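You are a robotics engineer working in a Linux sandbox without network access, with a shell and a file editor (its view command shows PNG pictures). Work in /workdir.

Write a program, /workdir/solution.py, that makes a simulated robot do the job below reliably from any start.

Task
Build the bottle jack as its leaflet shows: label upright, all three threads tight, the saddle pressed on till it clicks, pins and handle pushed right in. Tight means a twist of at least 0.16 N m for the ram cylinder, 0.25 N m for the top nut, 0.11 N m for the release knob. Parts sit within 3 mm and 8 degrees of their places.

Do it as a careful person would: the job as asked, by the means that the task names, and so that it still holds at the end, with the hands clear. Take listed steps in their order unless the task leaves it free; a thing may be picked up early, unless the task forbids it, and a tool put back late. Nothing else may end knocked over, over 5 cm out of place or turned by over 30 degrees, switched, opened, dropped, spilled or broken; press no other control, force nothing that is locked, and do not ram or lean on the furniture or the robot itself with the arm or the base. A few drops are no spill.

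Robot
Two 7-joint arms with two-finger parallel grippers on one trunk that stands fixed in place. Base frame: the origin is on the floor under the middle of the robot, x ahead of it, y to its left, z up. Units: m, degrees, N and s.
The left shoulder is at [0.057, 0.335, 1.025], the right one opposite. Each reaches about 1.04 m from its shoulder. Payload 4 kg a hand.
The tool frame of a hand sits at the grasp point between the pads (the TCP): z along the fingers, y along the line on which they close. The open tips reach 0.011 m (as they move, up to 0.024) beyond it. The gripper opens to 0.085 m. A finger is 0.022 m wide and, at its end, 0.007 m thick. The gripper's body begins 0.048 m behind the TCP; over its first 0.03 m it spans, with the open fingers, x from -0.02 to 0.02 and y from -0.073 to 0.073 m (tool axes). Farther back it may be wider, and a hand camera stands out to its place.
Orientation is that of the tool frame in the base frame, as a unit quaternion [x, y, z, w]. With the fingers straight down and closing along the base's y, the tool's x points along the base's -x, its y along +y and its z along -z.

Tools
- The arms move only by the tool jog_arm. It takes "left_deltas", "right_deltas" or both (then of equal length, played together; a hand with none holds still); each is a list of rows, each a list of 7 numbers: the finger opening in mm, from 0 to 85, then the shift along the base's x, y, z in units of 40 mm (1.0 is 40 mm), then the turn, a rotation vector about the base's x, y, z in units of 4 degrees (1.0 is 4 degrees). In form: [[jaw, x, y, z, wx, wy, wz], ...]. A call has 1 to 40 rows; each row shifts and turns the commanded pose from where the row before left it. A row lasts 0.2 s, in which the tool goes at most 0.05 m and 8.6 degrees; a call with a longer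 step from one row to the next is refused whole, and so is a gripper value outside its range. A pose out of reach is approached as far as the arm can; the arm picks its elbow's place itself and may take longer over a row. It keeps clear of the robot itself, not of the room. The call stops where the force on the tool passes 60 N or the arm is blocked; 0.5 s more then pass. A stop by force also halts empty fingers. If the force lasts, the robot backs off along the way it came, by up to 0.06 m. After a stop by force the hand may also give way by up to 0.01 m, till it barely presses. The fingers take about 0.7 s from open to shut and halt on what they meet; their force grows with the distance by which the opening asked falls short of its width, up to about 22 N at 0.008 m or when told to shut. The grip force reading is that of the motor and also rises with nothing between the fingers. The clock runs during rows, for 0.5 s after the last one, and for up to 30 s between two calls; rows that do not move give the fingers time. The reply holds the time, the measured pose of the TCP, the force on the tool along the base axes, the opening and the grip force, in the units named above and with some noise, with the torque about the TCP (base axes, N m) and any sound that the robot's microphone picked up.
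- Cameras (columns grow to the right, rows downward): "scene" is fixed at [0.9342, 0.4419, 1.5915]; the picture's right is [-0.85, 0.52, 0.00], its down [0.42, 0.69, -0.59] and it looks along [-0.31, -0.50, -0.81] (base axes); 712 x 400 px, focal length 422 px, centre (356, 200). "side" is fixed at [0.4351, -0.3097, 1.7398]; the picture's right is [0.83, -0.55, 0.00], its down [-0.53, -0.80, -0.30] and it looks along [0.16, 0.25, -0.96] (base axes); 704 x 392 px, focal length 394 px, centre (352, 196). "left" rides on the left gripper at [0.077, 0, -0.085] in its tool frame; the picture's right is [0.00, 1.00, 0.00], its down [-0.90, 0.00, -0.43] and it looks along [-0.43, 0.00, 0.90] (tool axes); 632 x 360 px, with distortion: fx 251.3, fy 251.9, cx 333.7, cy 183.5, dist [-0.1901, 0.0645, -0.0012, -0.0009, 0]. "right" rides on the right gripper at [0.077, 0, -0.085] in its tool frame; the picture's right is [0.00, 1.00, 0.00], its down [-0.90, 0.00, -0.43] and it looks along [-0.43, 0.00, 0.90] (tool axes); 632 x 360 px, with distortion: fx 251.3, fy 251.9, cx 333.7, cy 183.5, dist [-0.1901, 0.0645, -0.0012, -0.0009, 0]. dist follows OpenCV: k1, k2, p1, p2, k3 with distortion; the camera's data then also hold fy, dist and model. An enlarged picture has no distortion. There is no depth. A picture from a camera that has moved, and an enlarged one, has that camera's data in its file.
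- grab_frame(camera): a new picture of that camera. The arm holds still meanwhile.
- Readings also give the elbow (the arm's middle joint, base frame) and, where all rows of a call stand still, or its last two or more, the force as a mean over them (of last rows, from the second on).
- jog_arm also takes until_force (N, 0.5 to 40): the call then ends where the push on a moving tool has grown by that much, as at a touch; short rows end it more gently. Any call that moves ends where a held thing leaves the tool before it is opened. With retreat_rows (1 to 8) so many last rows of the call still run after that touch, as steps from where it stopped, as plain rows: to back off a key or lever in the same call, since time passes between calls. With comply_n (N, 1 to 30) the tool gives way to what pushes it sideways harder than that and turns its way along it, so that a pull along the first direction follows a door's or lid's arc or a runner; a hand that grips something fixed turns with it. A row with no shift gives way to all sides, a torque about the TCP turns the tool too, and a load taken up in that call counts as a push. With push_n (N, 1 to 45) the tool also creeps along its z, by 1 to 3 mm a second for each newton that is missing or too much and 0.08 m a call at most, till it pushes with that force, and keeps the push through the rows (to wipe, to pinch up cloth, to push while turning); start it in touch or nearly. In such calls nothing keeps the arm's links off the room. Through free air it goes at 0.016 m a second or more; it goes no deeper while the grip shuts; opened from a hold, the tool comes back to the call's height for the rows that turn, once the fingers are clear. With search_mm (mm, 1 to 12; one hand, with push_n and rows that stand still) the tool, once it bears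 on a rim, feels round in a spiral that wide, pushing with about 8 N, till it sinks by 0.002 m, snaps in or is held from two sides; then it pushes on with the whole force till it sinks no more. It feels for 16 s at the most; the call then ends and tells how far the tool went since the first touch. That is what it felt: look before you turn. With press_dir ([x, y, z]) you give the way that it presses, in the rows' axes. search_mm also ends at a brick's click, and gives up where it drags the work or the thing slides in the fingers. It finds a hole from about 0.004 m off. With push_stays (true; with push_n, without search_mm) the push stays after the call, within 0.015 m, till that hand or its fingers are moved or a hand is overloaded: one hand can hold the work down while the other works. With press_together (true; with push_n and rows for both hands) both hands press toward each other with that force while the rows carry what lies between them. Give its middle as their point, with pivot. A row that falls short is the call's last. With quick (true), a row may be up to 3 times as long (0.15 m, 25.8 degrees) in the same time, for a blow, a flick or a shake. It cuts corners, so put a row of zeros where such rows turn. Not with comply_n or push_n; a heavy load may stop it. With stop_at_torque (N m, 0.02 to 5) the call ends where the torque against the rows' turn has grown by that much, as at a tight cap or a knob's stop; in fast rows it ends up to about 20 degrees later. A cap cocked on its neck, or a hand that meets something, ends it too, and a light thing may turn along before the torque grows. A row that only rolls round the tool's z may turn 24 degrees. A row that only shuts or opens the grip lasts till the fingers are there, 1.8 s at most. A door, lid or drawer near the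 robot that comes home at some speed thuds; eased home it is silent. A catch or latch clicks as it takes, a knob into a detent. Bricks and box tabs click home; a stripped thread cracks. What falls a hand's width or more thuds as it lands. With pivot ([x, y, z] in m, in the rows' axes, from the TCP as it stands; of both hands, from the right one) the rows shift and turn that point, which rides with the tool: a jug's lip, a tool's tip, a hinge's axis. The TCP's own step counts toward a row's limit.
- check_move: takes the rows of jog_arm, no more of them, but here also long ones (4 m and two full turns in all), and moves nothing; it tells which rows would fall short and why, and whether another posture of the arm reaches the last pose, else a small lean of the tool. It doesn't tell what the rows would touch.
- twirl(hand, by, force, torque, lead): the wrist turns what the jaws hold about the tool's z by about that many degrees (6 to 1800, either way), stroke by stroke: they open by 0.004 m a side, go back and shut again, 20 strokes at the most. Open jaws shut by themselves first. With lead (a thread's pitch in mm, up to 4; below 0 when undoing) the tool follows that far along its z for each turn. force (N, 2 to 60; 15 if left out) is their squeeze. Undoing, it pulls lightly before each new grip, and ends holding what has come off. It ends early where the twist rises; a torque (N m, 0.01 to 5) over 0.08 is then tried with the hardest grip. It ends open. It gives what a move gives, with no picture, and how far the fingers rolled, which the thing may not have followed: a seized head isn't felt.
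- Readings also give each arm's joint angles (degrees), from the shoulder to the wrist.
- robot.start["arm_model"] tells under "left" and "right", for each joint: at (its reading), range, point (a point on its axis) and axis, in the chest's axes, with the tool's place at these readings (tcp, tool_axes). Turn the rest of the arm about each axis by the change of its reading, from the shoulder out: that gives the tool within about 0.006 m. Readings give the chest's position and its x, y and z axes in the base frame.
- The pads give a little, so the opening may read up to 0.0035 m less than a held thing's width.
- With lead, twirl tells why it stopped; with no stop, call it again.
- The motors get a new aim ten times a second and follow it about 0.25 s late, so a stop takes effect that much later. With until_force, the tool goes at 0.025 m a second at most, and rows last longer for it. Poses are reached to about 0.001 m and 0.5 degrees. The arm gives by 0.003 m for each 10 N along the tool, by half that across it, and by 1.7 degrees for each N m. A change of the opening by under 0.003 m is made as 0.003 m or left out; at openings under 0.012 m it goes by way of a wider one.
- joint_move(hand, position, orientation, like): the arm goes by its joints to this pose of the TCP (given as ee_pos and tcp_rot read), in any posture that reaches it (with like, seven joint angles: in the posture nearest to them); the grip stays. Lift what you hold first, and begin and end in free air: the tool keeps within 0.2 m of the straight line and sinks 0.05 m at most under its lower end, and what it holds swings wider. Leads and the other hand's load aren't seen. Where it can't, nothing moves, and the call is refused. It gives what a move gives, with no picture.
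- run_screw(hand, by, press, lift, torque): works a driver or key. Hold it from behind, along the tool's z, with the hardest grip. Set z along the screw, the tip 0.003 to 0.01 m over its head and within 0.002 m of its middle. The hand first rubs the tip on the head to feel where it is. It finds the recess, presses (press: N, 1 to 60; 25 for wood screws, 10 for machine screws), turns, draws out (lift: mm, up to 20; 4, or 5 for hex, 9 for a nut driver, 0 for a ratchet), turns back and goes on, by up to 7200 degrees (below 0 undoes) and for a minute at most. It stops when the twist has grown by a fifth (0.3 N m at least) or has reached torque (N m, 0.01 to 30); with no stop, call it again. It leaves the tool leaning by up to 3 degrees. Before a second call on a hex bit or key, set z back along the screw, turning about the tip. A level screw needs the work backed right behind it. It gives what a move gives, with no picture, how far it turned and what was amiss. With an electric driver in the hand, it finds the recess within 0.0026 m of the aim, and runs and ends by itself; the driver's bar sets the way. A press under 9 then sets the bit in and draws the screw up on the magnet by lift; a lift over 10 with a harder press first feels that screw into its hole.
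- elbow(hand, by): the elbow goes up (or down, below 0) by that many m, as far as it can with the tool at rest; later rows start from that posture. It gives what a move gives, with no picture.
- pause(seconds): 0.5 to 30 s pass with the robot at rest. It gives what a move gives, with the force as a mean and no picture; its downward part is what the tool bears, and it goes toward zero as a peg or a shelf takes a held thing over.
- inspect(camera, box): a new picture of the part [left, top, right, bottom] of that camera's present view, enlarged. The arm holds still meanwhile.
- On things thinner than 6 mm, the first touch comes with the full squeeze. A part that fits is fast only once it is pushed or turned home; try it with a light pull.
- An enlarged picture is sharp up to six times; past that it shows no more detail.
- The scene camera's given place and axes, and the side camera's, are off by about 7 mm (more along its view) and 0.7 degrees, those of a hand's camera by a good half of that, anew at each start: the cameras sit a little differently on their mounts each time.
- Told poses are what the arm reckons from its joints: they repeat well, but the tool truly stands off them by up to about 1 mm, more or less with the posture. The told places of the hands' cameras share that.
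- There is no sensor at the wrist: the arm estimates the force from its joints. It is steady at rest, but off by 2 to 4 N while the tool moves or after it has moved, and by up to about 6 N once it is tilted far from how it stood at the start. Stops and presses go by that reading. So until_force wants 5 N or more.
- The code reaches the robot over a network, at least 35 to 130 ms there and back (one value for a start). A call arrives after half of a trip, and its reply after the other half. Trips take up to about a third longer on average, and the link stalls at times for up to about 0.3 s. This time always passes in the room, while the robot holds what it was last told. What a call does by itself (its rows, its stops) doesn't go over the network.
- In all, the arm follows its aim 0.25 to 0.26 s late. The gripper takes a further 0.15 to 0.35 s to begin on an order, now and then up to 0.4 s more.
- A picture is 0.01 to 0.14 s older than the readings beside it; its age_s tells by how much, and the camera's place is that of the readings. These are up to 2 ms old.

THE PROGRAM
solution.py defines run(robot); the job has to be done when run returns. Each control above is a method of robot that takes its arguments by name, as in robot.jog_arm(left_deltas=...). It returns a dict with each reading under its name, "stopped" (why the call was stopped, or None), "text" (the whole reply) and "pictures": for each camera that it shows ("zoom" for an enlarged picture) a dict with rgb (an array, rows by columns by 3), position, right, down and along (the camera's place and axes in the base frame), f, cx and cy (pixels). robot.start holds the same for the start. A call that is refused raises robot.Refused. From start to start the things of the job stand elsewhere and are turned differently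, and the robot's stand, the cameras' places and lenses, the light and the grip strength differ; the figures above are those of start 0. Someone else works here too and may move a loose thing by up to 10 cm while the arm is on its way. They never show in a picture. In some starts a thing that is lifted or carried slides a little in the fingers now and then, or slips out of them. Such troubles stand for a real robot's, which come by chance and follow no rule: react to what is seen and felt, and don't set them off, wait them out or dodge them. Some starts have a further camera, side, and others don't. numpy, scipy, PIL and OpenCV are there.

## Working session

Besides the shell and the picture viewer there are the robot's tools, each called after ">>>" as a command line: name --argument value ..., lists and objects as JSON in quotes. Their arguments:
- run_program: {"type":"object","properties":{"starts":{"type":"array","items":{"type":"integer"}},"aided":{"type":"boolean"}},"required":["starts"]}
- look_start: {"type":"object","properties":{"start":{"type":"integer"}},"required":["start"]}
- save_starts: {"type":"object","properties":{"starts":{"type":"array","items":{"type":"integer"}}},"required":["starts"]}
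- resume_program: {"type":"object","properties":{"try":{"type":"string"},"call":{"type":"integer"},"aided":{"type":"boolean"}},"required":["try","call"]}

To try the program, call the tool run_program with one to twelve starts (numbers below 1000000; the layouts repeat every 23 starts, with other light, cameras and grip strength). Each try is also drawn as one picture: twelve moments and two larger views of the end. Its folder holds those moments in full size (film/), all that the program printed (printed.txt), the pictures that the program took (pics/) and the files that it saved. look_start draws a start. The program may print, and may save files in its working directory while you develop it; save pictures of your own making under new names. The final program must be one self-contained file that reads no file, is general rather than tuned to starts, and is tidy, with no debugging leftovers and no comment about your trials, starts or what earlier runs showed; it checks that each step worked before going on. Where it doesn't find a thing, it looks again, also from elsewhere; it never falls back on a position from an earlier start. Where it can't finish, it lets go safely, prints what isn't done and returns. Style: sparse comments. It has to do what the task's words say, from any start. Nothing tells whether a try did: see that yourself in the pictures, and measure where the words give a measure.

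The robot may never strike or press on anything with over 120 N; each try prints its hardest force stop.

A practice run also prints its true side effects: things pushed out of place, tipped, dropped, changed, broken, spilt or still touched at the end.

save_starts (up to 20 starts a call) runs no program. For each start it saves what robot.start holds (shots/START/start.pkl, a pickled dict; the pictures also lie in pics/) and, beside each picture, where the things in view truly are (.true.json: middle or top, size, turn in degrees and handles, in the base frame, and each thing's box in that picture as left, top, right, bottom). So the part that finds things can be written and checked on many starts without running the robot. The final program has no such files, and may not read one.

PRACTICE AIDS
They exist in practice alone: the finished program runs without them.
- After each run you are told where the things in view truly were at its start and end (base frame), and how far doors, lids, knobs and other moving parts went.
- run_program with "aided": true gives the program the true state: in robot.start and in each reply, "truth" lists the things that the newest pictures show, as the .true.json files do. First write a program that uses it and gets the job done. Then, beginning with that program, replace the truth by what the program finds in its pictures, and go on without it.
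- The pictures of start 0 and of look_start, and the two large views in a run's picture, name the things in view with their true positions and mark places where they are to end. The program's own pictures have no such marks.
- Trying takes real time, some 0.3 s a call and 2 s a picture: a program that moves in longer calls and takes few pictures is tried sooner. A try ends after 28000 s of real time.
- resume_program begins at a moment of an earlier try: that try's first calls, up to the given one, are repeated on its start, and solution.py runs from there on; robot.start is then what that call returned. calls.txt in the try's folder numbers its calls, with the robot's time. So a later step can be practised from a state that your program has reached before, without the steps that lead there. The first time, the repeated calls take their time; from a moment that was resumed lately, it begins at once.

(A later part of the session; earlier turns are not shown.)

```bash
cd /workdir && cat src/00_head.py src/10_hand.py src/15_shapes.py
```

```text
"""Builds the bottle jack with two arms, finding and checking every part by fitting its edges in pictures."""
import re
from collections import namedtuple
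from contextlib import suppress
from functools import cached_property, lru_cache
from itertools import islice, product

import cv2
import numpy as np
from scipy.linalg import block_diag
from scipy.spatial.transform import Rotation

MM = 0.001
X, Y, Z = np.eye(3)


# ---------------------------------------------------------------- geometry

def unit(v):
    v = np.asarray(v, float)
    return v / np.maximum(np.linalg.norm(v, axis=-1, keepdims=True), 1e-12)


def norm(v):
    return float(np.linalg.norm(v))


def wrap(degrees, period=360):
    return (degrees + period / 2) % period - period / 2


def shift(x=0.0, y=0.0, z=0.0):
    T = np.eye(4)
    T[:3, 3] = x if np.ndim(x) else (x, y, z)
    return T


def mm(x=0.0, y=0.0, z=0.0):
    return shift(x * MM, y * MM, z * MM)


def turn(axis, degrees, about=(0, 0, 0)):
    T = np.eye(4)
    T[:3, :3] = cv2.Rodrigues(unit(axis) * np.radians(degrees))[0]
    T[:3, 3] = about - T[:3, :3] @ about
    return T


def frame(p, y, z):
    """The pose at p with that z axis and a y axis as near to y as it can be."""
    z = unit(z)
    x = unit(np.cross(y, z))
    T = shift(p)
    T[:3, :3] = np.c_[x, np.cross(z, x), z]
    return T


def inv(T):
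    out = np.eye(4)
    out[:3, :3] = T[:3, :3].T
    out[:3, 3] = -T[:3, :3].T @ T[:3, 3]
    return out


def apply(T, points):
    return np.asarray(points) @ T[:3, :3].T + T[:3, 3]


def pos(T):
    return T[:3, 3].copy()


def yaw_of(T):
    return np.degrees(np.arctan2(T[1, 0], T[0, 0]))


def angle(a, b):
    return float(np.degrees(np.arccos(np.clip(unit(a) @ unit(b), -1, 1))))


def rotvec(R):
    return Rotation.from_matrix(R[:3, :3]).as_rotvec()


def twist_of(T):
    return np.r_[T[:3, 3], rotvec(T)]


def from_twist(v):
    T = shift(v[:3])
    T[:3, :3] = cv2.Rodrigues(np.array(v[3:], float))[0]
    return T


def blend(A, B, t):
    T = from_twist(np.r_[0, 0, 0, rotvec(B[:3, :3] @ A[:3, :3].T) * t]) @ A
    T[:3, 3] = pos(A) + (pos(B) - pos(A)) * t
    return T


def apart(A, B):
    """Distance and angle in degrees between two poses."""
    return norm(pos(A) - pos(B)), np.degrees(norm(rotvec(inv(A) @ B)))


def adjoint(T):
    R = T[:3, :3]
    return np.block([[R, np.cross(pos(T), R.T).T], [0 * R, R]])


def slack(F, along, about):
    """Weighs a small motion by how far, in mm and degrees, it may go along and about the axes of F."""
    return adjoint(inv(F)) / np.r_[np.ones(3) * along * MM, np.ones(3) * np.radians(about)][:, None]


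EYE = np.eye(4)
ALONG_X = turn(Y, 90)
ALONG_Y = turn(X, -90)


class Solid:
    """A box (three half sizes) or a tube (inner radius, outer radius, half length) about the origin of T."""

    def __init__(self, T, size, tube=False):
        self.T, self.size, self.tube = T, np.asarray(size, float), tube
        self.radius = norm(self.size[1:] if tube else self.size)
        half = np.abs(T[:3, :3]) @ (self.size[[1, 1, 2]] if tube else self.size)
        self.low, self.high = T[:3, 3] - half, T[:3, 3] + half

    def moved(self, T):
        return Solid(T @ self.T, self.size, self.tube)

    def local(self, points):
        return (points - self.T[:3, 3]) @ self.T[:3, :3]

    def distance(self, points):
        p = self.local(points)
        if self.tube:
            inner, outer, half = self.size
            r = np.hypot(p[:, 0], p[:, 1])
            d = np.c_[np.maximum(r - outer, inner - r) if inner else r - outer, np.abs(p[:, 2]) - half]
        else:
            d = np.abs(p) - self.size
        return np.linalg.norm(np.maximum(d, 0), axis=1) + np.minimum(d.max(1), 0)

    def hides(self, points, eye, skin=0.7 * MM):
        p = self.local(points)
        d = self.local(eye) - p + 1e-12
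        axes = [2] if self.tube else [0, 1, 2]
        half = np.maximum(self.size[axes] - skin, 0.2 * MM)
        a, b = (-half - p[:, axes]) / d[:, axes], (half - p[:, axes]) / d[:, axes]
        near, far = np.maximum(np.minimum(a, b).max(1), 0), np.minimum(np.maximum(a, b).min(1), 1)
        if not self.tube:
            return near < far
        dd = (d[:, :2] ** 2).sum(1)
        mid = -(p[:, :2] * d[:, :2]).sum(1) / dd
        miss = (p[:, :2] ** 2).sum(1) - mid ** 2 * dd
        out = np.sqrt(np.maximum((self.size[1] - skin) ** 2 - miss, 0) / dd)
        near, far = np.maximum(near, mid - out), np.minimum(far, mid + out)
        if not self.size[0]:
            return near < far
        bore = np.sqrt(np.maximum((self.size[0] + skin) ** 2 - miss, 0) / dd)
        return (near < far) & ((near < mid - bore) | (far > mid + bore))

    def surface(self, spacing):
        def ticks(half):
            return np.linspace(-half, half, int(np.ceil(2 * half / spacing)) + 1)
        if not self.tube:
            grid = np.stack(np.meshgrid(*map(ticks, self.size)), -1).reshape(-1, 3)
            return apply(self.T, grid[(np.abs(grid) > self.size - 1e-9).any(1)])
        inner, outer, half = self.size
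        radii = (inner + outer) / 2 + ticks((outer - inner) / 2)
        circles = [(outer, z) for z in ticks(half)] + [(r, z) for r in radii[:-1] for z in (-half, half)]
        return apply(self.T, np.concatenate([circle(r, z, int(6.3 * r / spacing) + 1) for r, z in circles]))


def circle(r, z, count):
    a = np.arange(count) * 2 * np.pi / count
    return np.c_[r * np.cos(a), r * np.sin(a), np.full(count, z)]


def block(x0, x1, y0, y1, z0, z1, T=EYE):
    return Solid(T @ mm((x0 + x1) / 2, (y0 + y1) / 2, (z0 + z1) / 2), np.abs([x1 - x0, y1 - y0, z1 - z0]) * MM / 2)


def tube(inner, outer, z0, z1, T=EYE):
    return Solid(T @ mm(z=(z0 + z1) / 2), np.array([inner, outer, (z1 - z0) / 2]) * MM, True)


def hidden(points, eye, solids):
    out = np.zeros(len(points), bool)
    if not len(points):
        return out
    middle = points.mean(0)
    reach = np.sqrt(((points - middle) ** 2).sum(1).max())
    ray = eye - middle
    for s in solids:
        c = s.T[:3, 3] - middle
        if norm(c - ray * np.clip(c @ ray / (ray @ ray), 0, 1)) < reach + s.radius:
            out |= s.hides(points, eye)
    return out


def clearance(points, solids, reach):
    """The distance of each point from the nearest solid, up to reach."""
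    flat = points.reshape(-1, 3)
    order = np.argsort(flat[:, 2])
    flat = flat[order]
    x, y, z = np.ascontiguousarray(flat.T)
    low, high = flat.min(0) - reach, flat.max(0) + reach
    nearest = np.full(len(flat), reach)
    for s in solids:
        if (s.low < high).all() and (s.high > low).all():
            (x0, y0, z0), (x1, y1, z1) = s.low - reach, s.high + reach
            a, b = np.searchsorted(z, (z0, z1))
            i = a + np.flatnonzero((x[a:b] > x0) & (x[a:b] < x1) & (y[a:b] > y0) & (y[a:b] < y1))
            if len(i):
                nearest[i] = np.minimum(nearest[i], s.distance(flat[i]))
    out = np.empty(len(flat))
    out[order] = nearest
    return out.reshape(points.shape[:-1])


Edges = namedtuple("Edges", "at along weight")


class Shape:
    """Skins, for their creases and outlines, and plain solids, for what they hide or hit. Sizes are in mm."""

    def __init__(self, *pieces):
        pieces = [p for piece in pieces for p in (piece if isinstance(piece, list) else [piece])]
        self.solids = [p for p in pieces if isinstance(p, Solid)]
        skins = [p for p in pieces if not isinstance(p, Solid)]
        self.at, self.along, self.length, self.left, self.right = map(np.concatenate, zip(*skins))
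        self.levels = [(normals * self.at).sum(1) for normals in (self.left, self.right)]
        self.sharp = (self.left * self.right).sum(1) < 0.85
        self.hull = np.concatenate([s.surface(6 * MM) for s in self.solids])
        self.centre = (self.hull.min(0) + self.hull.max(0)) / 2
        self.radius = np.linalg.norm(self.at - self.centre, axis=1).max()

    def placed(self, T):
        return [s.moved(T) for s in self.solids]

    def seen(self, T, eye, others=(), count=None):
        """The edges that show from eye, in the shape's own frame; with count, about that many samples of them."""
        local = apply(inv(T), eye)
        a, b = (normals @ local > level for normals, level in zip((self.left, self.right), self.levels))
        i = np.flatnonzero((a != b) | (self.sharp & a))
        weight = self.length[i] * np.where(a[i] != b[i], 1.0, 0.5)
        if count and count < len(i):
            i = i[np.searchsorted(np.cumsum(weight), (np.arange(count) + 0.5) / count * weight.sum())]
            weight = np.full(count, weight.sum() / count)
        shows = ~hidden(self.at[i], local, self.solids) & ~hidden(apply(T, self.at[i]), eye, others)
        return Edges(self.at[i[shows]], self.along[i[shows]], weight[shows])


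def loft(rings, T=EYE, spacing=2.5 * MM):
    """Edge samples of the skin over closed rings, each with the normals of the faces on its two sides."""
    v = apply(T, np.array(rings) * MM)
    nxt = np.roll(v, -1, 1)
    face = unit(np.cross(nxt[1:] - v[:-1], v[1:] - nxt[:-1]))
    start = np.r_[v[1:-1].reshape(-1, 3), v[:-1].reshape(-1, 3)]
    end = np.r_[nxt[1:-1].reshape(-1, 3), v[1:].reshape(-1, 3)]
    left = np.r_[face[:-1].reshape(-1, 3), face.reshape(-1, 3)]
    right = np.r_[face[1:].reshape(-1, 3), np.roll(face, 1, 1).reshape(-1, 3)]
    length = np.linalg.norm(end - start, axis=1)
    count = np.where((left * right).sum(1) < 0.9999, np.ceil(length / spacing), 0).astype(int)
    i = np.repeat(np.arange(len(count)), count)
    t = (np.arange(len(i)) - (np.cumsum(count) - count)[i] + 0.5) / count[i]
    return start[i] + (end - start)[i] * t[:, None], unit(end - start)[i], length[i] / count[i], left[i], right[i]


def lathe(profile, T=EYE, sides=48):
    """The profile (radius, height) runs outward along the bottom, up the outside and inward along the top."""
    return loft([circle(r, z, sides) for r, z in profile], T)


def prism(outline, z0, z1, bevel=0.0, T=EYE):
    outline = np.array(outline, float)
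    middle = (outline.min(0) + outline.max(0)) / 2
    half = outline.max(0) - middle
    inset = middle + (outline - middle) * (1 - bevel / half)
    levels = [(outline * 0 + middle, z0), (inset, z0), (outline, z0 + bevel),
              (outline, z1 - bevel), (inset, z1), (outline * 0 + middle, z1)]
    if not bevel:
        levels = levels[:2] + levels[4:]
    return loft([np.c_[o, np.full(len(o), z)] for o, z in levels], T)


def rectangle(x0, x1, y0, y1, radius=0.0):
    corners = [(x1 - radius, y1 - radius), (x0 + radius, y1 - radius), (x0 + radius, y0 + radius), (x1 - radius, y0 + radius)]
    arc = np.radians(np.linspace(0, 90, 7) if radius else [0])
    return [(x + radius * np.cos(a + k * np.pi / 2), y + radius * np.sin(a + k * np.pi / 2))
            for k, (x, y) in enumerate(corners) for a in arc]


def barrel(inner, outer, z0, z1, bevel=0.0, mouth=0.0, T=EYE):
    middle = (inner + outer) / 2 if inner else 0
    profile = [(middle, z0), (outer - bevel, z0), (outer, z0 + bevel), (outer, z1 - bevel), (outer - bevel, z1)]
    if inner:
        profile += [(inner + mouth, z1), (inner, z1 - mouth), (inner, z0 + mouth), (inner + mouth, z0)]
    profile.append((middle, z0 if inner else z1))
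    profile = [p for p, before in zip(profile, [None] + profile) if p != before]
    return [lathe(profile, T), tube(inner, outer, z0, z1, T)]


def slab(x0, x1, y0, y1, z0, z1, bevel=0.0, radius=0.0):
    return [prism(rectangle(x0, x1, y0, y1, radius), z0, z1, bevel), block(x0, x1, y0, y1, z0, z1)]


def mouth(radius, bevel, T):
    """The rim of a hole that goes down T's z axis."""
    return lathe([(radius + 2, 0), (radius + bevel, 0), (radius, -bevel), (radius, -2)], T, 32)


def cross_hole(y, z, half):
    return [mouth(5.4, 1, mm(side * half, y, z) @ turn(Y, side * 90)) for side in (-1, 1)]


def clevis_head(y, z0, z1):
    outline = [(10, -z0), (-10, -z0), (-10, 2 - z1), (-8, -z1), (8, -z1), (10, 2 - z1)]
    return [prism(outline, -6, 6, 0.4, mm(0, y) @ turn(Z, 90) @ ALONG_Y), block(-6, 6, y - 10, y + 10, z0, z1),
            *cross_hole(y, z1 - 11, 6)]


def channel(half, height, wall, y0, y1):
    """Two cheeks and a roof, open at the bottom."""
    def section(y, inset):
        outer, inner = half - inset, half - wall + inset
        corners = [(outer, height - inset), (outer, inset), (inner, inset), (inner, height - wall + inset)]
        return [(x, y, z) for x, z in corners] + [(-x, y, z) for x, z in corners[::-1]]
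    skin = loft([section(y0, wall / 2), section(y0, 0), section(y1, 0), section(y1, wall / 2)])
    cheeks = [block(side * half, side * (half - wall), y0, y1, 0, height) for side in (-1, 1)]
    return [skin, *cheeks, block(-half, half, y0, y1, height - wall, height)]


def torus(middle, thick):
    a = np.radians(np.arange(-1, 17) * 22.5)
    return [lathe(np.c_[middle + thick * np.cos(a), thick + thick * np.sin(a)]),
            tube(middle - thick, middle + thick, 0, 2 * thick)]

# ---------------------------------------------------------------- the gripper

MOUNT = frame([0.077, 0, -0.0845], [-0.9026, 0, -0.4305], [-0.4305, 0, 0.9026])


def tip_reach(opening):
    """How far the fingertips stand beyond the TCP at that opening, in mm."""
    return np.sqrt(57.5 ** 2 - (opening / 2 - 5.7) ** 2) - 34


def link(a, b, thick, wide):
    a, b = np.array([0, *a]), np.array([0, *b])
    return block(-thick, thick, -wide, wide, -thick / 2, norm(b - a) + thick / 2, frame(a * MM, X, b - a))


@lru_cache(None)
def gripper(opening):
    """Pads and the rest of the hand as solids in the tool frame; the opening is in whole mm."""
    y, tip = opening / 2, tip_reach(opening)
    knuckle = np.array([y + 7.5, tip - 44.5])
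    swing = np.arctan2(37, 44) - np.arctan2(knuckle[0] - 13.2, knuckle[1] + 77.5)
    crank = np.array([30.6, -83.5]) + 31.8 * np.array([np.cos(swing - 0.13), np.sin(swing - 0.13)])
    pads = [block(-11, 11, y, y + 7.5, tip - 37.5, tip)]
    body = [block(-8, 8, y + 7, y + 13, tip - 40, tip - 9),
            block(-13.5, 13.5, y + 1, y + 29, tip - 56, tip - 38),
            link((13.2, -77.5), knuckle, 6, 19.5),
            link(crank, knuckle + (18, -6.5), 6, 14),
            link((30.6, -83.5), crank, 7, 10)]
    pads, body = ([s.moved(turn(Z, a)) for s in side for a in (0, 180)] for side in (pads, body))
    body += [block(-38, 38, -38, 38, -100, -62), tube(0, 43, -220, -88),
             block(30, 100, -24, 24, -128, -72), block(0, 85, -48, 48, -205, -140)]
    return pads, body


@lru_cache(None)
def hand_points(opening, coarse):
    """Points over the hand, each with the room that it needs."""
    pads, body = gripper(opening)
    groups = [(pads + [body[0], body[5]], 4, 0.8), (body[1:5] + body[6:10], 8, 3), (body[10:], 14, 8)]
    return np.concatenate([np.c_[p, np.full(len(p), margin * MM)] for solids, spacing, margin in groups
                           for p in (s.surface(spacing * MM * (2 if coarse else 1)) for s in solids)])


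@lru_cache(None)
def hand_corners(opening):
    """The corners of the pads, the knuckles and the camera, with the room that each needs over the table."""
    pads, body = gripper(opening)
    groups = [(pads, 1.7), ([body[1], body[3], body[6], body[8]], 8), (body[-2:], 15)]
    signs = np.array(list(product((-1, 1), repeat=3)))
    return np.concatenate([np.c_[apply(s.T, signs * s.size), np.full(8, floor * MM)] for solids, floor in groups for s in solids])


def pad_faces(opening):
    """The edges of the pads' light side faces, which the hand's camera always sees."""
    y, tip = opening / 2, tip_reach(opening)
    lines = [((y + 1.5, tip - 36), (y + 1.5, tip - 4)), ((y + 6.6, tip - 36), (y + 6.6, tip - 13)),
             ((y + 2, tip - 37), (y + 6.1, tip - 37))]
    lines = np.array([[(11, side * y, z) for y, z in line] for line in lines for side in (-1, 1)]) * MM
    at = np.linspace(lines[:, 0], lines[:, 1], 12)
    span = np.broadcast_to(lines[:, 1] - lines[:, 0], at.shape).reshape(-1, 3)
    return Edges(at.reshape(-1, 3), unit(span), np.sqrt(np.linalg.norm(span, axis=1) * 0.03) / 12)


def pad_patches(opening):
    """Points on those light faces, and points on the dark fingers round them."""
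    y, tip = opening / 2, tip_reach(opening)
    light = [(a, b) for a in (2.4, 5.7) for b in (16, 23, 30, 35.8)]
    dark = [(7.8, 18), (7.8, 24), (7.8, 30), (0.4, 20), (0.4, 30), (4, 38.6)]
    return [np.array([(11, side * (y + a), tip - b) for a, b in patch for side in (-1, 1)]) * MM for patch in (light, dark)]


# ---------------------------------------------------------------- the things, each with its leading end at z = 0

BASE = Shape(slab(-60, 40, -105, 37, 0, 16, 0.6, 12), barrel(28.5, 33, 15, 31, 1.1, 1.3), barrel(16.3, 20.2, 15, 30, 0.4, 1),
             tube(20, 29, 15, 19.8), clevis_head(-54, 15, 96), barrel(7.2, 12, 15, 56, 1, 1, mm(0, -84)),
             barrel(4.1, 10, 15, 28, 0.8, 0.8, mm(-43, -44)))
KNOB = Shape(tube(0, 2, 0, 3), barrel(0, 4, 2.5, 12, 0.4), barrel(0, 6.5, 11, 17, 0.5), barrel(0, 12.6, 16, 27, 0.6))
O_RING = Shape(torus(26, 2))
WIPER = Shape(torus(14.6, 2.1))
CYLINDER = Shape(barrel(12.5, 16, 0, 118, 0.9, 0.3),
                 lathe([(15.4, 10.6), (16, 11.2), (16, 12)]), lathe([(16, 106), (16, 106.8), (15.4, 107.4)]))
TANK = Shape(barrel(25, 28, 0, 100, 0.6, 0.6))
RAM = Shape(barrel(0, 12, 0, 149, 1), mouth(6, 1, mm(z=149)))
SOCKET = Shape(mouth(6, 1, EYE), tube(6, 12, -10, 0))
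NUT = Shape(lathe([(16.8, 12), (16.8, 0), (27.3, 0), (28.3, 1), (28.3, 11), (27.3, 12), (20, 12)]), tube(16.8, 28.3, 0, 12),
            prism(circle(25.3, 0, 6)[:, :2], 11, 26, 0.6), tube(17.1, 22.5, 12, 26), tube(12.3, 18, 19, 20.8),
            lathe([(19, 26), (18, 26), (12.3, 20.8), (12.3, 19), (14, 19)]),
            [block(-12.6, 12.6, 18, 21.9, 12, 26, turn(Z, a)) for a in range(0, 360, 60)])
SADDLE = Shape(barrel(0, 5.8, 0, 11, 0.8), barrel(0, 18, 10, 20, 0.8))
PLUNGER = Shape(barrel(0, 7, 0, 58, 0.8), clevis_head(0, 57, 80))
LEVER = Shape(channel(9.5, 25.4, 3, -43.7, 13.6), slab(-6.5, 6.5, 10.6, 13.6, 6, 23),
              cross_hole(0, 10.7, 9.5), cross_hole(-30, 10.7, 9.5),
              barrel(8.25, 11, -82.1, -43.2, 0.85, 0.85, mm(z=13.5) @ ALONG_Y), tube(0, 9, -44.7, -41.5, mm(z=13.5) @ ALONG_Y))
PIN = Shape(barrel(0, 5, 0, 31, 1), barrel(0, 8, 30, 40, 0.8))
HANDLE = Shape(barrel(5.8, 7.8, 0, 116.4, 0.6), barrel(0, 9.8, 115.4, 190, 1.7))


def pedestal(x, y, outer, spigot):
    return [*barrel(0, outer, 17, 27, 0.3, T=mm(x, y)), tube(0, spigot, 27, 30, mm(x, y))]


def cradle(x0, x1, y, half, top):
    return [p for side in (-1, 1) for p in slab(x0, x1, *sorted((y + side * half, y + side * (half - 3.5))), 17, top)]


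SEAL_BOARD = Shape(slab(-130, 130, -88, 88, 0, 18, 0.6, 4), pedestal(-91, -45, 26.8, 22.5), pedestal(-79, 52, 15.5, 11),
                   mouth(16.5, 0.5, mm(91, -46, 18)), mouth(12.5, 0.5, mm(8, 52, 18)))
PUMP_BOARD = Shape(slab(-125, 125, -95, 95, 0, 18, 0.6, 4), [p for y in (62, 4) for p in cradle(-92, -68, y, 9, 35)],
                   [p for x in (-65, 0, 60) for p in cradle(x - 8, x + 8, -65, 12.5, 38)],
                   mouth(7.5, 0.5, mm(39, 65, 18)), mouth(6.5, 0.5, mm(99, 66, 18)), mouth(4.5, 0.5, mm(98, 4, 18)))
```

```bash
cd /workdir && cat src/30_arm.py src/40_parts.py
```

```text
# ---------------------------------------------------------------- the arms

PARKS = {"left": (0.32, 0.48, 1.14), "right": (0.32, -0.35, 1.14)}


class Trouble(Exception):
    """A step went wrong in a way that calls for a fresh look and another try."""


class Refusal(Trouble):
    """The robot declined a call and did not move."""


class Stuck(Exception):
    """The job cannot go on."""


def upright(point, heading):
    """The pose with the fingers straight down and the camera looking along heading."""
    return frame(point, np.cross(Z, heading), -Z)


def zyz(R, sign):
    return np.c_[np.arctan2(sign * R[:, 1, 2], sign * R[:, 0, 2]), sign * np.arccos(np.clip(R[:, 2, 2], -1, 1)),
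                 np.arctan2(sign * R[:, 2, 1], -sign * R[:, 2, 0])]


class Linkage:
    """The kinematics of one arm, for many postures at once."""
    SWIVELS = np.radians([0, -15, 15, -35, 35, -60, 60])
    NEAREST, FARTHEST = 0.27, 0.729

    def __init__(self, model, chest):
        self.zero, self.range = np.array(model["at"]), np.array(model["range"])
        self.points, self.axes = apply(chest, model["point"]), unit(model["axis"]) @ chest[:3, :3].T
        self.tool = chest @ frame(model["tcp"], *model["tool_axes"][1:])
        (tool,), (points,), (axes,) = self.forward(np.zeros(7))
        self.signs, self.upright = np.sign(axes @ (Y + Z)), tool[:3, :3]
        self.shoulder = np.r_[points[0, :2], points[1, 2]]
        self.upper, self.lower, self.hand = np.diff([*points[1::2, 2], tool[2, 3]])

    def forward(self, q):
        """The tool's poses, and the points and directions of the joints' axes."""
        angles = np.radians(np.atleast_2d(q) - self.zero)
        T, points, axes = np.tile(EYE, (len(angles), 1, 1)), [], []
        for point, axis, a in zip(self.points, self.axes, angles.T):
            points.append(T[:, :3, :3] @ point + T[:, :3, 3])
            axes.append(T[:, :3, :3] @ axis)
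            step = np.tile(EYE, (len(angles), 1, 1))
            step[:, :3, :3] = Rotation.from_rotvec(np.outer(a, axis)).as_matrix()
            step[:, :3, 3] = point - step[:, :3, :3] @ point
            T = T @ step
        return T @ self.tool, np.stack(points, 1), np.stack(axes, 1)

    def wrist(self, T):
        return T[..., :3, 3] - self.hand * T[..., :3, 2] - self.shoulder

    def reach(self, T):
        return np.linalg.norm(self.wrist(T), axis=-1)

    def ideal(self, T, swivel, flip):
        """The closed solution for an arm whose axes meet in the shoulder and in the wrist."""
        n = unit(self.wrist(T))
        d = np.clip(self.reach(T), 0.15, self.upper + self.lower - 1e-4)
        up = unit(Z - n * n[:, 2:])
        out = np.cos(swivel)[:, None] * up + np.sin(swivel)[:, None] * np.cross(n, up)
        lift = np.arccos((self.upper ** 2 + d ** 2 - self.lower ** 2) / (2 * self.upper * d))[:, None]
        bend = np.arccos((d ** 2 - self.upper ** 2 - self.lower ** 2) / (2 * self.upper * self.lower))
        x, z = np.sin(lift) * n - np.cos(lift) * out, np.cos(lift) * n + np.sin(lift) * out
        upper = np.stack([x, np.cross(z, x), z], 2)
        lower = upper @ Rotation.from_rotvec(np.outer(bend, Y)).as_matrix()
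        hand = lower.transpose(0, 2, 1) @ T[:, :3, :3] @ self.upright.T
        lean = np.where((z[:, :2] * n[:, :2]).sum(1) < 0, -1, 1)
        return np.degrees(np.c_[zyz(upper, lean), bend, zyz(hand, flip)]) * self.signs

    def postures(self, poses):
        """The ways to take the tool through these poses with one kind of posture, and the strain of each."""
        swivel, flip = (a.ravel() for a in np.meshgrid(self.SWIVELS, (1, -1)))
        wanted = np.tile(poses, (len(swivel), 1, 1))
        aim = wanted.copy()
        for _ in range(3):
            q = self.ideal(aim, np.repeat(swivel, len(poses)), np.repeat(flip, len(poses)))
            miss = wanted[:, :3, 3] - self.forward(q)[0][:, :3, 3]
            aim[:, :3, 3] += miss
        q = q.reshape(len(swivel), len(poses), 7)
        room = np.minimum(q - self.range[:, 0], self.range[:, 1] - q).min((1, 2))
        smooth = np.abs(np.diff(q, axis=1)).max((1, 2), initial=0) < 45
        ok = (np.abs(miss).reshape(len(q), -1).max(1) < 3 * MM) & (room > 8) & smooth & (np.abs(q[..., 4]).max(1) < 115)
        straight = np.maximum(20 - np.abs(q[:, :, 3::2]), 0).max((1, 2))
        strain = np.abs(q[..., 2]).max(1) / 60 + np.maximum(25 - room, 0) / 12 + straight / 10
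        return q[ok], strain[ok]

    def easiest(self, T):
        postures, strain = self.postures([T])
        return postures[np.argsort(strain)[:2], 0]

    def bones(self, points):
        ends = points[:, [1, 3, 5, 6]]
        return np.concatenate([np.linspace(ends[:, k], ends[:, k + 1], 7, axis=1) for k in range(3)], 1)

    def raised(self, q, by):
        for _ in range(4):
            (tool,), (points,), (axes,) = self.forward(q)
            J = np.r_[np.cross(axes, pos(tool) - points).T, 0.15 * axes.T]
            q = q + np.degrees(J.T @ np.linalg.solve(J @ J.T + 0.004 * np.eye(6), np.r_[by / 4, 0, 0, 0]))
        return np.clip(q, self.range[:, 0] + 5, self.range[:, 1] - 5)


class Arm:
    """One arm with its gripper and camera. The opening is in mm; aim is the pose last commanded."""

    def __init__(self, robot, name):
        start = robot.start
        self.robot, self.name, self.side = robot, name, 1 if name == "left" else -1
        self.linkage = Linkage(start["arm_model"][name], frame(start["chest position"], *start["chest axes"][1:]))
        self.lens, self.mount = start["pictures"][name], MOUNT
        self.load, self.held, self.hold, self.white = None, EYE, None, None
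        self.engaged = self.clicked = False
        self.read(start)
        self.aim, self.jaw = self.T, min(self.opening, 85)
        self.park = upright(PARKS[name], X - 0.6 * self.side * Y)
        self.home, self.partner = self.linkage.easiest(self.park)[0], None

    def read(self, reply):
        self.T = shift(reply[f"{self.name}_ee_pos"])
        self.T[:3, :3] = Rotation.from_quat(reply[f"{self.name}_tcp_rot"]).as_matrix()
        self.q = np.array(reply[f"{self.name}_joint angles"])
        self.opening, self.squeeze = reply[f"{self.name}_opening"] / MM, reply[f"{self.name}_grip_force"]
        self.force = np.array(reply[f"{self.name}_contact_force"])
        self.stop, self.text = reply["stopped"] or "", reply["text"]
        self.clicked |= bool(re.search("heard:.*(snap|click)", self.text))

    def order(self, control, aim, **arguments):
        try:
            self.read(getattr(self.robot, control)(**arguments))
        except self.robot.Refused as refusal:
            raise Refusal(f"{control} was refused: {refusal}") from None
        self.aim = self.T if self.stop or aim is None else aim
        if self.load and "left the tool" in self.stop:
            self.opening = self.robot.pause(seconds=1)[f"{self.name}_opening"] / MM
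        if self.load and self.opening < 2:
            self.lose()

    def lose(self):
        part, self.load = self.load, None
        part.vanish(self.T @ self.held)
        raise Trouble(f"the {part.name} is no longer in the fingers")

    def jog(self, rows, aim, **options):
        rows = [[float(self.jaw), *map(float, row)] for row in rows]
        self.order("jog_arm", aim, **{f"{self.name}_deltas": rows}, **options)
        if "out of reach" in self.text:
            self.stop, self.aim = "fell short", self.T

    def grip(self, opening):
        self.jaw = min(opening, 85)
        self.jog([np.zeros(6)], self.aim)

    def glide(self, legs, touch=10):
        """Goes straight through the poses, each at its own mm a row, and tells whether nothing stopped it."""
        rows, last = [], self.aim
        for T, step in legs:
            way, swing = pos(T) - pos(last), np.degrees(rotvec(T[:3, :3] @ last[:3, :3].T))
            count = int(np.ceil(max(norm(way) / (step * MM), norm(swing) / 5, 0.1)))
            rows += [(np.r_[way / 0.04, swing / 4] / count, blend(last, T, (k + 1) / count)) for k in range(count)]
            last = T
        for k in range(0, len(rows), 40):
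            steps, poses = zip(*rows[k:k + 40])
            self.jog(steps, poses[-1], **({"until_force": touch} if touch else {}))
            if self.stop:
                return False
        return True

    def move(self, T, step=10, touch=None):
        return self.glide([(T, step)], touch)

    def bear(self, way, force, depth=np.inf):
        """Presses that way, harder and harder but not sideways, till it clicks or that force or depth is reached.
        Then it eases off and tells how many mm the tool went."""
        aim, start, rest, lead = self.aim, pos(self.T), self.force, np.zeros(3)
        self.clicked, gone, push = False, np.zeros(3), np.zeros(3)
        for _ in range(24):
            aside = gone + 0.3 * push
            lead += way * np.clip((force - way @ push) / 3, 1.5, 4) - 0.6 * (aside - way * (way @ aside))
            self.move(shift(lead * MM) @ aim, 1.5)
            gone, push = (pos(self.T) - start) / MM, rest - self.force
            if self.stop or self.clicked or way @ gone > depth or way @ push > force:
                break
        self.move(shift(way * (way @ gone) * MM) @ aim, 4)
        return way @ gone

    def swing(self, q, T=None):
        """Goes to the posture q by the joints, in pieces short enough to keep to that line."""
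        for like in np.linspace(self.q, q, int(np.abs(q - self.q).max() / 45) + 2)[1:-1]:
            self.assume(like)
        self.assume(q, T)

    def assume(self, q, T=None, halvings=3):
        T = self.linkage.forward(q)[0][0] if T is None else T
        try:
            self.order("joint_move", T, hand=self.name, position=pos(T).tolist(),
                       orientation=Rotation.from_matrix(T[:3, :3]).as_quat().tolist(), like=q.tolist())
        except Refusal:
            if halvings:
                self.assume((self.q + q) / 2, None, halvings - 1)
                self.assume(q, T, halvings - 1)
            else:
                self.move(T, 10, 15)
        if self.stop:
            raise Trouble(f"the {self.name} arm {self.stop}")

    def slid_from(self, held):
        """Whether the held part now sits so differently in the fingers that the hand needs another stance."""
        distance, turned = apart(inv(held), inv(self.held))
        return not self.load.soft and (distance > 5 * MM or turned > 4)

    def rolled(self):
        found = re.search(r"rolled\D*?(\d+)", self.text)
        return max(int(found[1]), 30) if found else 100

    def fingers(self):
        pads, body = gripper(int(round(self.opening)))
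        return [s.moved(self.T) for s in pads + body[:-3]]

    def bulk(self, q):
        (tool,), (points,), _ = self.linkage.forward(q)
        ends = [points[1], points[3], points[5], apply(tool, Z * 0.02)]
        return [tube(0, radius, -20, norm(b - a) / MM + 20, frame(a, unit(b - a)[[1, 2, 0]] * (1, -1, 2), b - a))
                for a, b, radius in zip(ends, ends[1:], (60, 55, 110))]

    def box(self, points, border):
        """The part of the camera's picture that holds these points of the tool frame, as far as it sees them."""
        c = apply(inv(self.mount), points)
        xy = np.clip(c[:, :2] / np.maximum(c[:, 2:], 0.01), -2, 2)
        r2, (k1, k2) = (xy ** 2).sum(1, keepdims=True), self.lens["dist"][:2]
        size = np.array(self.lens["rgb"].shape[1::-1])
        uv = np.clip(xy * (1 + k1 * r2 + k2 * r2 ** 2) * self.lens["f"] + (self.lens["cx"], self.lens["cy"]), 0, size)
        half = size / 2 * np.clip(((np.ptp(uv, axis=0) + 2 * border) / size).max(), 1 / 6, 1)
        middle = np.clip((uv.min(0) + uv.max(0)) / 2, half, size - half)
        return [int(round(v)) for v in (*(middle - half), *(middle + half))]

    def enlarge(self, box):
        picture = self.robot.inspect(camera=self.name, box=box)["pictures"]["zoom"]
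        self.T = frame(pos(self.T), *(camera_pose(picture) @ inv(MOUNT))[:3, 1:3].T)
        return View(picture, self.T @ self.mount, self.fingers(), self.white)

    def shoot(self, points, border=8):
        return self.enlarge(self.box(apply(inv(self.T), points), border))

    def shoot_load(self, way):
        """A picture of the held part without its background, which shifts as the hand goes that way and back."""
        box, here = self.box(apply(self.held, self.load.shape.hull), 22), self.aim
        self.move(shift(way) @ here, 8)
        other = self.enlarge(box)
        self.move(here, 8)
        view = self.enlarge(box)
        view.keep_shared(other)
        return view

    def overlook(self, low, high):
        """A picture of the table between low and high, joined from enlarged ones."""
        xs, ys = (np.linspace(a, b, 4) for a, b in zip(low, high))
        patches = [np.array(list(product(xs[i:i + 2], ys[j:j + 2], [TABLE]))) for i, j in product(range(3), repeat=2)]
        view = mosaic([self.shoot(patch) for patch in patches], low, high, TABLE)
        self.white = view.white = view.neutral()
        return view

    def calibrate(self):
        """Finds how the camera truly sits on the hand from the pads in its pictures."""
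        to_camera, shots = inv(MOUNT), []
        for opening in (85, 45, 12):
            self.grip(opening)
            edges = pad_faces(self.opening)
            view = self.shoot(apply(self.T, edges.at), 22)
            view.T = EYE
            edges = Edges(apply(to_camera, edges.at), edges.along @ MOUNT[:3, :3], edges.weight)
            shots.append((view, edges, [apply(to_camera, p) for p in pad_patches(self.opening)]))
        ticks = np.arange(-12, 12.1, 0.8) * MM
        shifts = np.stack(np.meshgrid(ticks, ticks, ticks[::2] * 1.4), -1).reshape(-1, 3)
        contrast = sum(sign * np.log(view.colours(shifts[:, None] + patch).mean(2) + 30).mean(1)
                       for view, _, patches in shots for sign, patch in zip((1, -1), patches))
        found = solve(lambda T, spread: [match(view, T, edges, spread) for view, edges, _ in shots],
                      shift(shifts[contrast.argmax()]), slack(EYE, 4, 0.35), (0.8, 0.5, 0.3, 0.2, 0.15), 0.01)
        self.mount = MOUNT @ inv(found.T)
        return found.score > 0.4


# ---------------------------------------------------------------- the parts, their places and the ways to hold them

TABLE = 0.74
ROUND = range(0, 360, 15)
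TILTS = range(-165, 181, 15)
MAKESHIFT = 3
STEEL = (GREY, BLACK)
SHINY = (*STEEL, TAN, YELLOW)
Hold = namedtuple("Hold", "T width gap spot cost dip", defaults=(EYE,))


def pinches(width, length, F, spins=(0,), offsets=(0,), bites=(3, 6, 10), sides=(-5, 0, 5), tilts=TILTS, gap=12, toll=0):
    """Ways to pinch a strip along F's z axis; the fingertips go past the aim by bite, tilted about the closing axis."""
    tip, found = tip_reach(width), []
    strip = np.outer(np.linspace(-0.5, 0.5, 61) * length * MM, Z)
    for spin, offset, bite, side, tilt in product(spins, offsets, bites, sides, tilts):
        T = mm(z=offset) @ turn(Z, spin) @ turn(Y, 180 - tilt) @ mm(side, 0, bite - tip)
        x, _, z = apply(inv(T), strip).T / MM
        on = (abs(x) < 9) & (z < tip - 1) & (z > tip - 36)
        if on.mean() * length > 3.5:
            found.append(Hold(F @ T, width, gap, apply(F, strip[on].mean(0)), toll + 5 / (on.mean() * length) + abs(side) / 20))
    return found


def makeshifts(width, z0, z1, offsets=(0,), bites=(0, 2), **more):
    """Narrow pinches across a stretch of a part, good enough to get it out of a bad spot but not into the jack."""
    return pinches(width, z1 - z0, mm(z=(z0 + z1) / 2), offsets=offsets, bites=bites, gap=7, toll=MAKESHIFT, **more)


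def endways(z0, z1, radius=0):
    """Such pinches between two faces of a round part, that far off its axis."""
    across = mm(0, -radius, (z0 + z1) / 2) @ turn(X, 90)
    return pinches(z1 - z0, 8, across, bites=(1, 3), tilts=(0,), gap=7, toll=MAKESHIFT)


def wall_pinches(radius):
    """Ways to take a ring's wall between the corners of the pads, which dip on to what it lies on.
    On a pedestal they close at a slant, so that one corner gets in between the ring and the spigot."""
    holds = []
    for slant, tilt, side in product((0, 30, 35), (25, 35, 45), (1, -1)):
        wall = mm(0, side * radius, 2) @ turn(X, -side * slant) @ mm(z=1)
        tool = turn(Y, 180 + tilt) @ mm(11, 0, -tip_reach(4))
        dip = inv(tool) @ mm(0, side * slant / 30, -4.5) @ tool
        holds.append(Hold(wall @ tool, 4, 9, pos(wall), 0.5 * (slant == 30), dip))
    return holds


def pokes(top, tilts, opening):
    """Ways to set the fingertips on the trailing end of a part: flat if they are open, else with their front edge."""
    return [Hold(mm(z=top) @ turn(Y, 180 - tilt) @ mm(0 if opening else -11 * np.sign(tilt), 0, -tip_reach(opening)),
                 opening, 0, Z * top * MM, 0) for tilt in tilts]


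def twists(width, tips, gap=10):
    return [Hold(mm(z=tips + tip_reach(width)) @ turn(Y, 180), width, gap, Z * tips * MM, 0)]


def suits(shape, hold):
    """Whether the part keeps out of the fingers' way and off the rest of the hand."""
    points = apply(inv(hold.T), shape.hull)
    x, y, z = points.T / MM
    beside = abs(y) - hold.width / 2
    in_way = (abs(x) < 12) & (beside > 0.9) & (beside < hold.gap / 2 + 7.5) & (z < tip_reach(hold.width))
    at_palm = (abs(x) < 32) & (z < -46)
    return not (in_way | at_palm).any() and clearance(points, gripper(round(hold.width))[1], 2 * MM).min() > 0.6 * MM


class Grips:
    """A set of holds, each of which may be taken at any of these spins about the part's z axis."""

    def __init__(self, holds, spins=ROUND):
        self.holds = holds
        self.tools = np.array([turn(Z, a) for a in spins])[:, None] @ np.array([hold.T for hold in holds])
        self.spots = np.array([apply(turn(Z, a), [hold.spot for hold in holds]) for a in spins])
        self.costs = np.array([hold.cost for hold in holds])
        self.fit_for_jack = self.costs < MAKESHIFT
        self.corners = np.array([hand_corners(round(hold.width)) for hold in holds])

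    def shun(self, failed):
        """Makes a hold that failed, and those like it, dearer."""
        gaps = np.array([apart(hold.T, failed.T) for hold in self.holds])
        self.costs = self.costs + np.exp(-((gaps / (6 * MM, 20)) ** 2).sum(1))


class Thing:
    """Something on the bench. Its rests are the ways that it can lie, each with the span of yaws that look different.
    A fit has to score more than bar to tell it from its empty seat."""
    soft = False

    def __init__(self, name, shape, rests, tints=STEEL, seat=None, bar=0.36):
        self.name, self.shape, self.tints, self.seat, self.bar = name, shape, tints, seat, bar
        self.rests = [(self.grounded(R), span) for R, span in rests]
        self.skin, self.T, self.fitted, self.askew, self.last, self.misses = shape.hull, None, False, False, None, []

    def grounded(self, R):
        x, y, _ = apply(R, self.shape.centre)
        return shift(-x, -y, -apply(R, self.shape.hull)[:, 2].min()) @ R

    def discount(self, T):
        """What a score at T is worth after the times that the thing was sought there in vain."""
        return 0.8 ** sum(norm(miss - apply(T, self.shape.centre)) < 10 * MM for miss in self.misses)

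    def vanish(self, T=None):
        """Notes that the thing is gone, and from where if it left the hand or the jack at T."""
        if T is not None or self.last is None:
            self.last = apply(self.T if T is None else T, self.shape.centre)
        self.T, self.fitted, self.askew = None, False, False

    @property
    def centre(self):
        return apply(self.T, self.shape.centre)

    @property
    def solids(self):
        return [] if self.T is None else self.shape.placed(self.T)


class Part(Thing):
    """A part of the jack. It goes down its z axis to goal, a pose on the base, and meets the part named into
    entry mm before that. It is let go at one of shorts mm before it, comes to rest drop mm before it and may sag."""

    def __init__(self, name, shape, rests, holds, goal, entry, shorts=(0,), into="base", spins=ROUND, clear=0,
                 drop=0, sag=EYE, play=1.2, middle=None, overhang=25, soft=False, **known):
        super().__init__(name, shape, rests, **known)
        self.holds, self.spins, self.goal, self.into, self.soft = holds, spins, goal, into, soft
        self.entry, self.clear, self.shorts, self.overhang = entry, max(entry, clear), shorts, overhang
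        self.drop, self.sag, self.play = drop, sag, play
        self.middle = shape.centre if middle is None else np.array(middle) * MM
        self.either_end, self.offered = shape is CYLINDER, False
        if soft:
            self.skin = circle(shape.solids[0].size[:2].mean(), 3.5 * MM, 60)

    @cached_property
    def grips(self):
        return Grips([hold for hold in self.holds() if self.soft or suits(self.shape, hold)], self.spins)

    @cached_property
    def leans(self):
        """Ways to lie propped on something, up to 45 degrees off a rest."""
        period = {NUT: 60, PLUNGER: 180, LEVER: 360}.get(self.shape, 0)
        step = np.clip(np.degrees(13 * MM / self.shape.radius), 7, 15)
        tilts = [t for t in np.arange(0, 181, step) if any(abs(t - angle(T[:3, 2], Z)) < 46 for T, _ in self.rests)]
        return [(self.grounded(turn(Y, tilt) @ turn(Z, spin)), 360 if tilt % 180 else period) for tilt in tilts
                for spin in np.linspace(0, period, int(period * np.sin(np.radians(tilt)) / step) + 1, endpoint=False)]

    def reversed(self):
        return self.T @ turn(Y, 180, self.shape.centre)


def tipped(*degrees):
    return [(turn(Y, d), 360 if d % 180 else 0) for d in degrees]


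def pin(name, seat, y):
    return Part(name, PIN, tipped(84.5, 180),
                lambda: pinches(16, 9, mm(z=35), offsets=(0, 3, 6), bites=(4, 6, 9), gap=9)
                + makeshifts(10, 1, 29, (-9, -3, 3), (2.5,), sides=(0,)) + endways(0, 40),
                mm(20.5, y, 85) @ turn(Y, -90), 30, (7, 12), drop=12, middle=(0, 0, 24), tints=(YELLOW,), bar=0.48,
                seat=("pump board", mm(-63, seat, 34.6) @ turn(Y, -90)))


def catalogue():
    """The boards, the base and the parts in the order of the leaflet."""
    flat, wood = [(EYE, 360)], (TAN, YELLOW, RED)
    lever_rests = flat + [(R, 360) for R in (turn(Y, 90), turn(Y, -90), turn(Y, 180), turn(X, 90), turn(X, -90))]
    return [
        Thing("seal board", SEAL_BOARD, flat, wood),
        Thing("pump board", PUMP_BOARD, flat, wood),
        Thing("base", BASE, flat, (RED,)),
        Part("release knob", KNOB, tipped(0, 62, 90, 180),
             lambda: pinches(25, 10, mm(z=21.5)) + makeshifts(8, 2, 12) + endways(0, 27) + endways(16, 27, 8.6),
             mm(-43, -44, 17.5), 8, (3,), clear=10.5, drop=3, middle=(0, 0, 20), seat=("pump board", mm(98, 4, 6.5))),
        Part("O-ring", O_RING, tipped(0), lambda: wall_pinches(26),
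             mm(z=19.8) @ turn(Z, 7.5), 20, (16,), soft=True, tints=(BLACK,), bar=0.42, seat=("seal board", mm(-91, -45, 27))),
        Part("ram cylinder", CYLINDER, tipped(90, 0),
             lambda: pinches(31.8, 112, mm(z=59), offsets=(0, 12, 24, 48), bites=(6, 10, 18), sides=(0,))
             + makeshifts(31.8, 3, 115, (-24, 0, 24), (2.5,), sides=(0,)),
             mm(z=16), 14, (4.5,), drop=4.5, overhang=18, seat=("seal board", mm(91, -46, 6))),
        Part("oil tank", TANK, tipped(0, 90, 180),
             lambda: pinches(55.6, 98, mm(z=50), ROUND, (0, 25, 42), (10,), (0,), range(-135, 136, 15), gap=16),
             mm(z=23), 8, spins=(0,), clear=111, tints=(RED, YELLOW, TAN), seat=("seal board", mm(88, 42, 18))),
        Part("ram", RAM, tipped(0, 90, 180),
             lambda: pinches(24, 146, mm(z=74.5), offsets=(-62, 0, 15, 52, 62), bites=(5, 10), sides=(0,))
             + makeshifts(24, 2, 147, (-20, 0, 20), (2.5,), sides=(0,)),
             mm(z=16), 118, (0, 45), "ram cylinder", overhang=15, tints=SHINY, seat=("seal board", mm(8, 52, 6))),
        Part("top nut", NUT, [(EYE, 60), (turn(Y, 180), 0), *tipped(90)],
             lambda: pinches(44, 13, mm(z=19.5)) + pinches(56.4, 10, mm(z=6), (0, 15, 30, 45), toll=0.4),
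             mm(z=123), 42, (4,), "ram", range(0, 360, 60), drop=4, seat=("seal board", mm(2, -40, 18) @ turn(Z, 30))),
        Part("wiper ring", WIPER, tipped(0), lambda: wall_pinches(14.6),
             mm(z=144.9), 20, (19, 21), "ram", soft=True, tints=(BLUE,), bar=0.42, seat=("seal board", mm(-79, 52, 27))),
        Part("saddle", SADDLE, tipped(0, 40, 90, 180),
             lambda: pinches(36, 9, mm(z=15), bites=(1.5, 3, 6)) + makeshifts(11.6, 0, 10) + endways(0, 20) + endways(10, 20, 11),
             mm(z=155), 10, (1,), "ram", drop=1, middle=(0, 0, 14), seat=("pump board", mm(99, 66, 8))),
        Part("plunger", PLUNGER, [(EYE, 180), (turn(Y, 180), 180), (turn(Y, 90), 360), (turn(X, 87), 360)],
             lambda: pinches(12, 22, mm(z=68), (90,), (0, 4)) + pinches(20, 20, mm(z=67.5), (0,), (0, 4), toll=0.5)
             + makeshifts(14, 1, 57, (0, 14), (2.5,), sides=(0,), spins=(0, 90)),
             mm(0, -84, 16), 40, (0, 22), spins=(0, 180), middle=(0, 0, 46), tints=SHINY,
             seat=("pump board", mm(38, 65, 6))),
        Part("lever", LEVER, lever_rests,
             lambda: pinches(19, 56, mm(0, -15, 14) @ ALONG_Y, (90, 270), (-19, -9, 4, 18), (4, 8), (0,))
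             + pinches(25.4, 56, mm(0, -15, 12.7) @ ALONG_Y, (0, 180), (-19, -9, 4, 18), (4,), (0,), toll=0.5)
             + pinches(22, 36, mm(0, -62, 13.5) @ ALONG_Y, range(0, 360, 30), (6,), (2.5,), (0,), gap=7, toll=MAKESHIFT),
             mm(0, -54, 74), 22, (0,), "plunger", (0,), play=0.7, middle=(0, -27, 14), seat=("pump board", mm(-24.5, 65, 18))),
        pin("post pin", 62, -54),
        pin("plunger pin", 4, -84),
        Part("handle", HANDLE, tipped(89),
             lambda: pinches(15.6, 113, mm(z=58), offsets=(7, 22, 34, 44), bites=(5, 8), sides=(0,), tilts=range(-135, 136, 15)),
             mm(0, -98.7, 87.5) @ turn(X, 90), 37.4, into="lever", sag=mm(y=-0.5) @ turn(X, 5), overhang=35, tints=(RED, *STEEL),
             seat=("pump board", mm(-95, -64.5, 37.9) @ ALONG_X))]


# Seen from the base: the leaflet on its easel, the things at the far end of the bench and the walls.
EASEL = block(0, 150, -310, 115, -20, 300, mm(205) @ turn(Y, 22))
FRONT = -265
ROOM = [EASEL, *(tube(0, radius, -10, 26, mm(x, 432)) for x, radius in ((-140, 50), (-40, 31), (60, 27))),
        block(FRONT, 430, 500, 700, -10, 300), block(430, 600, -700, 700, -700, 1500),
        block(-700, 600, -700, -544, -700, 1500)]
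```

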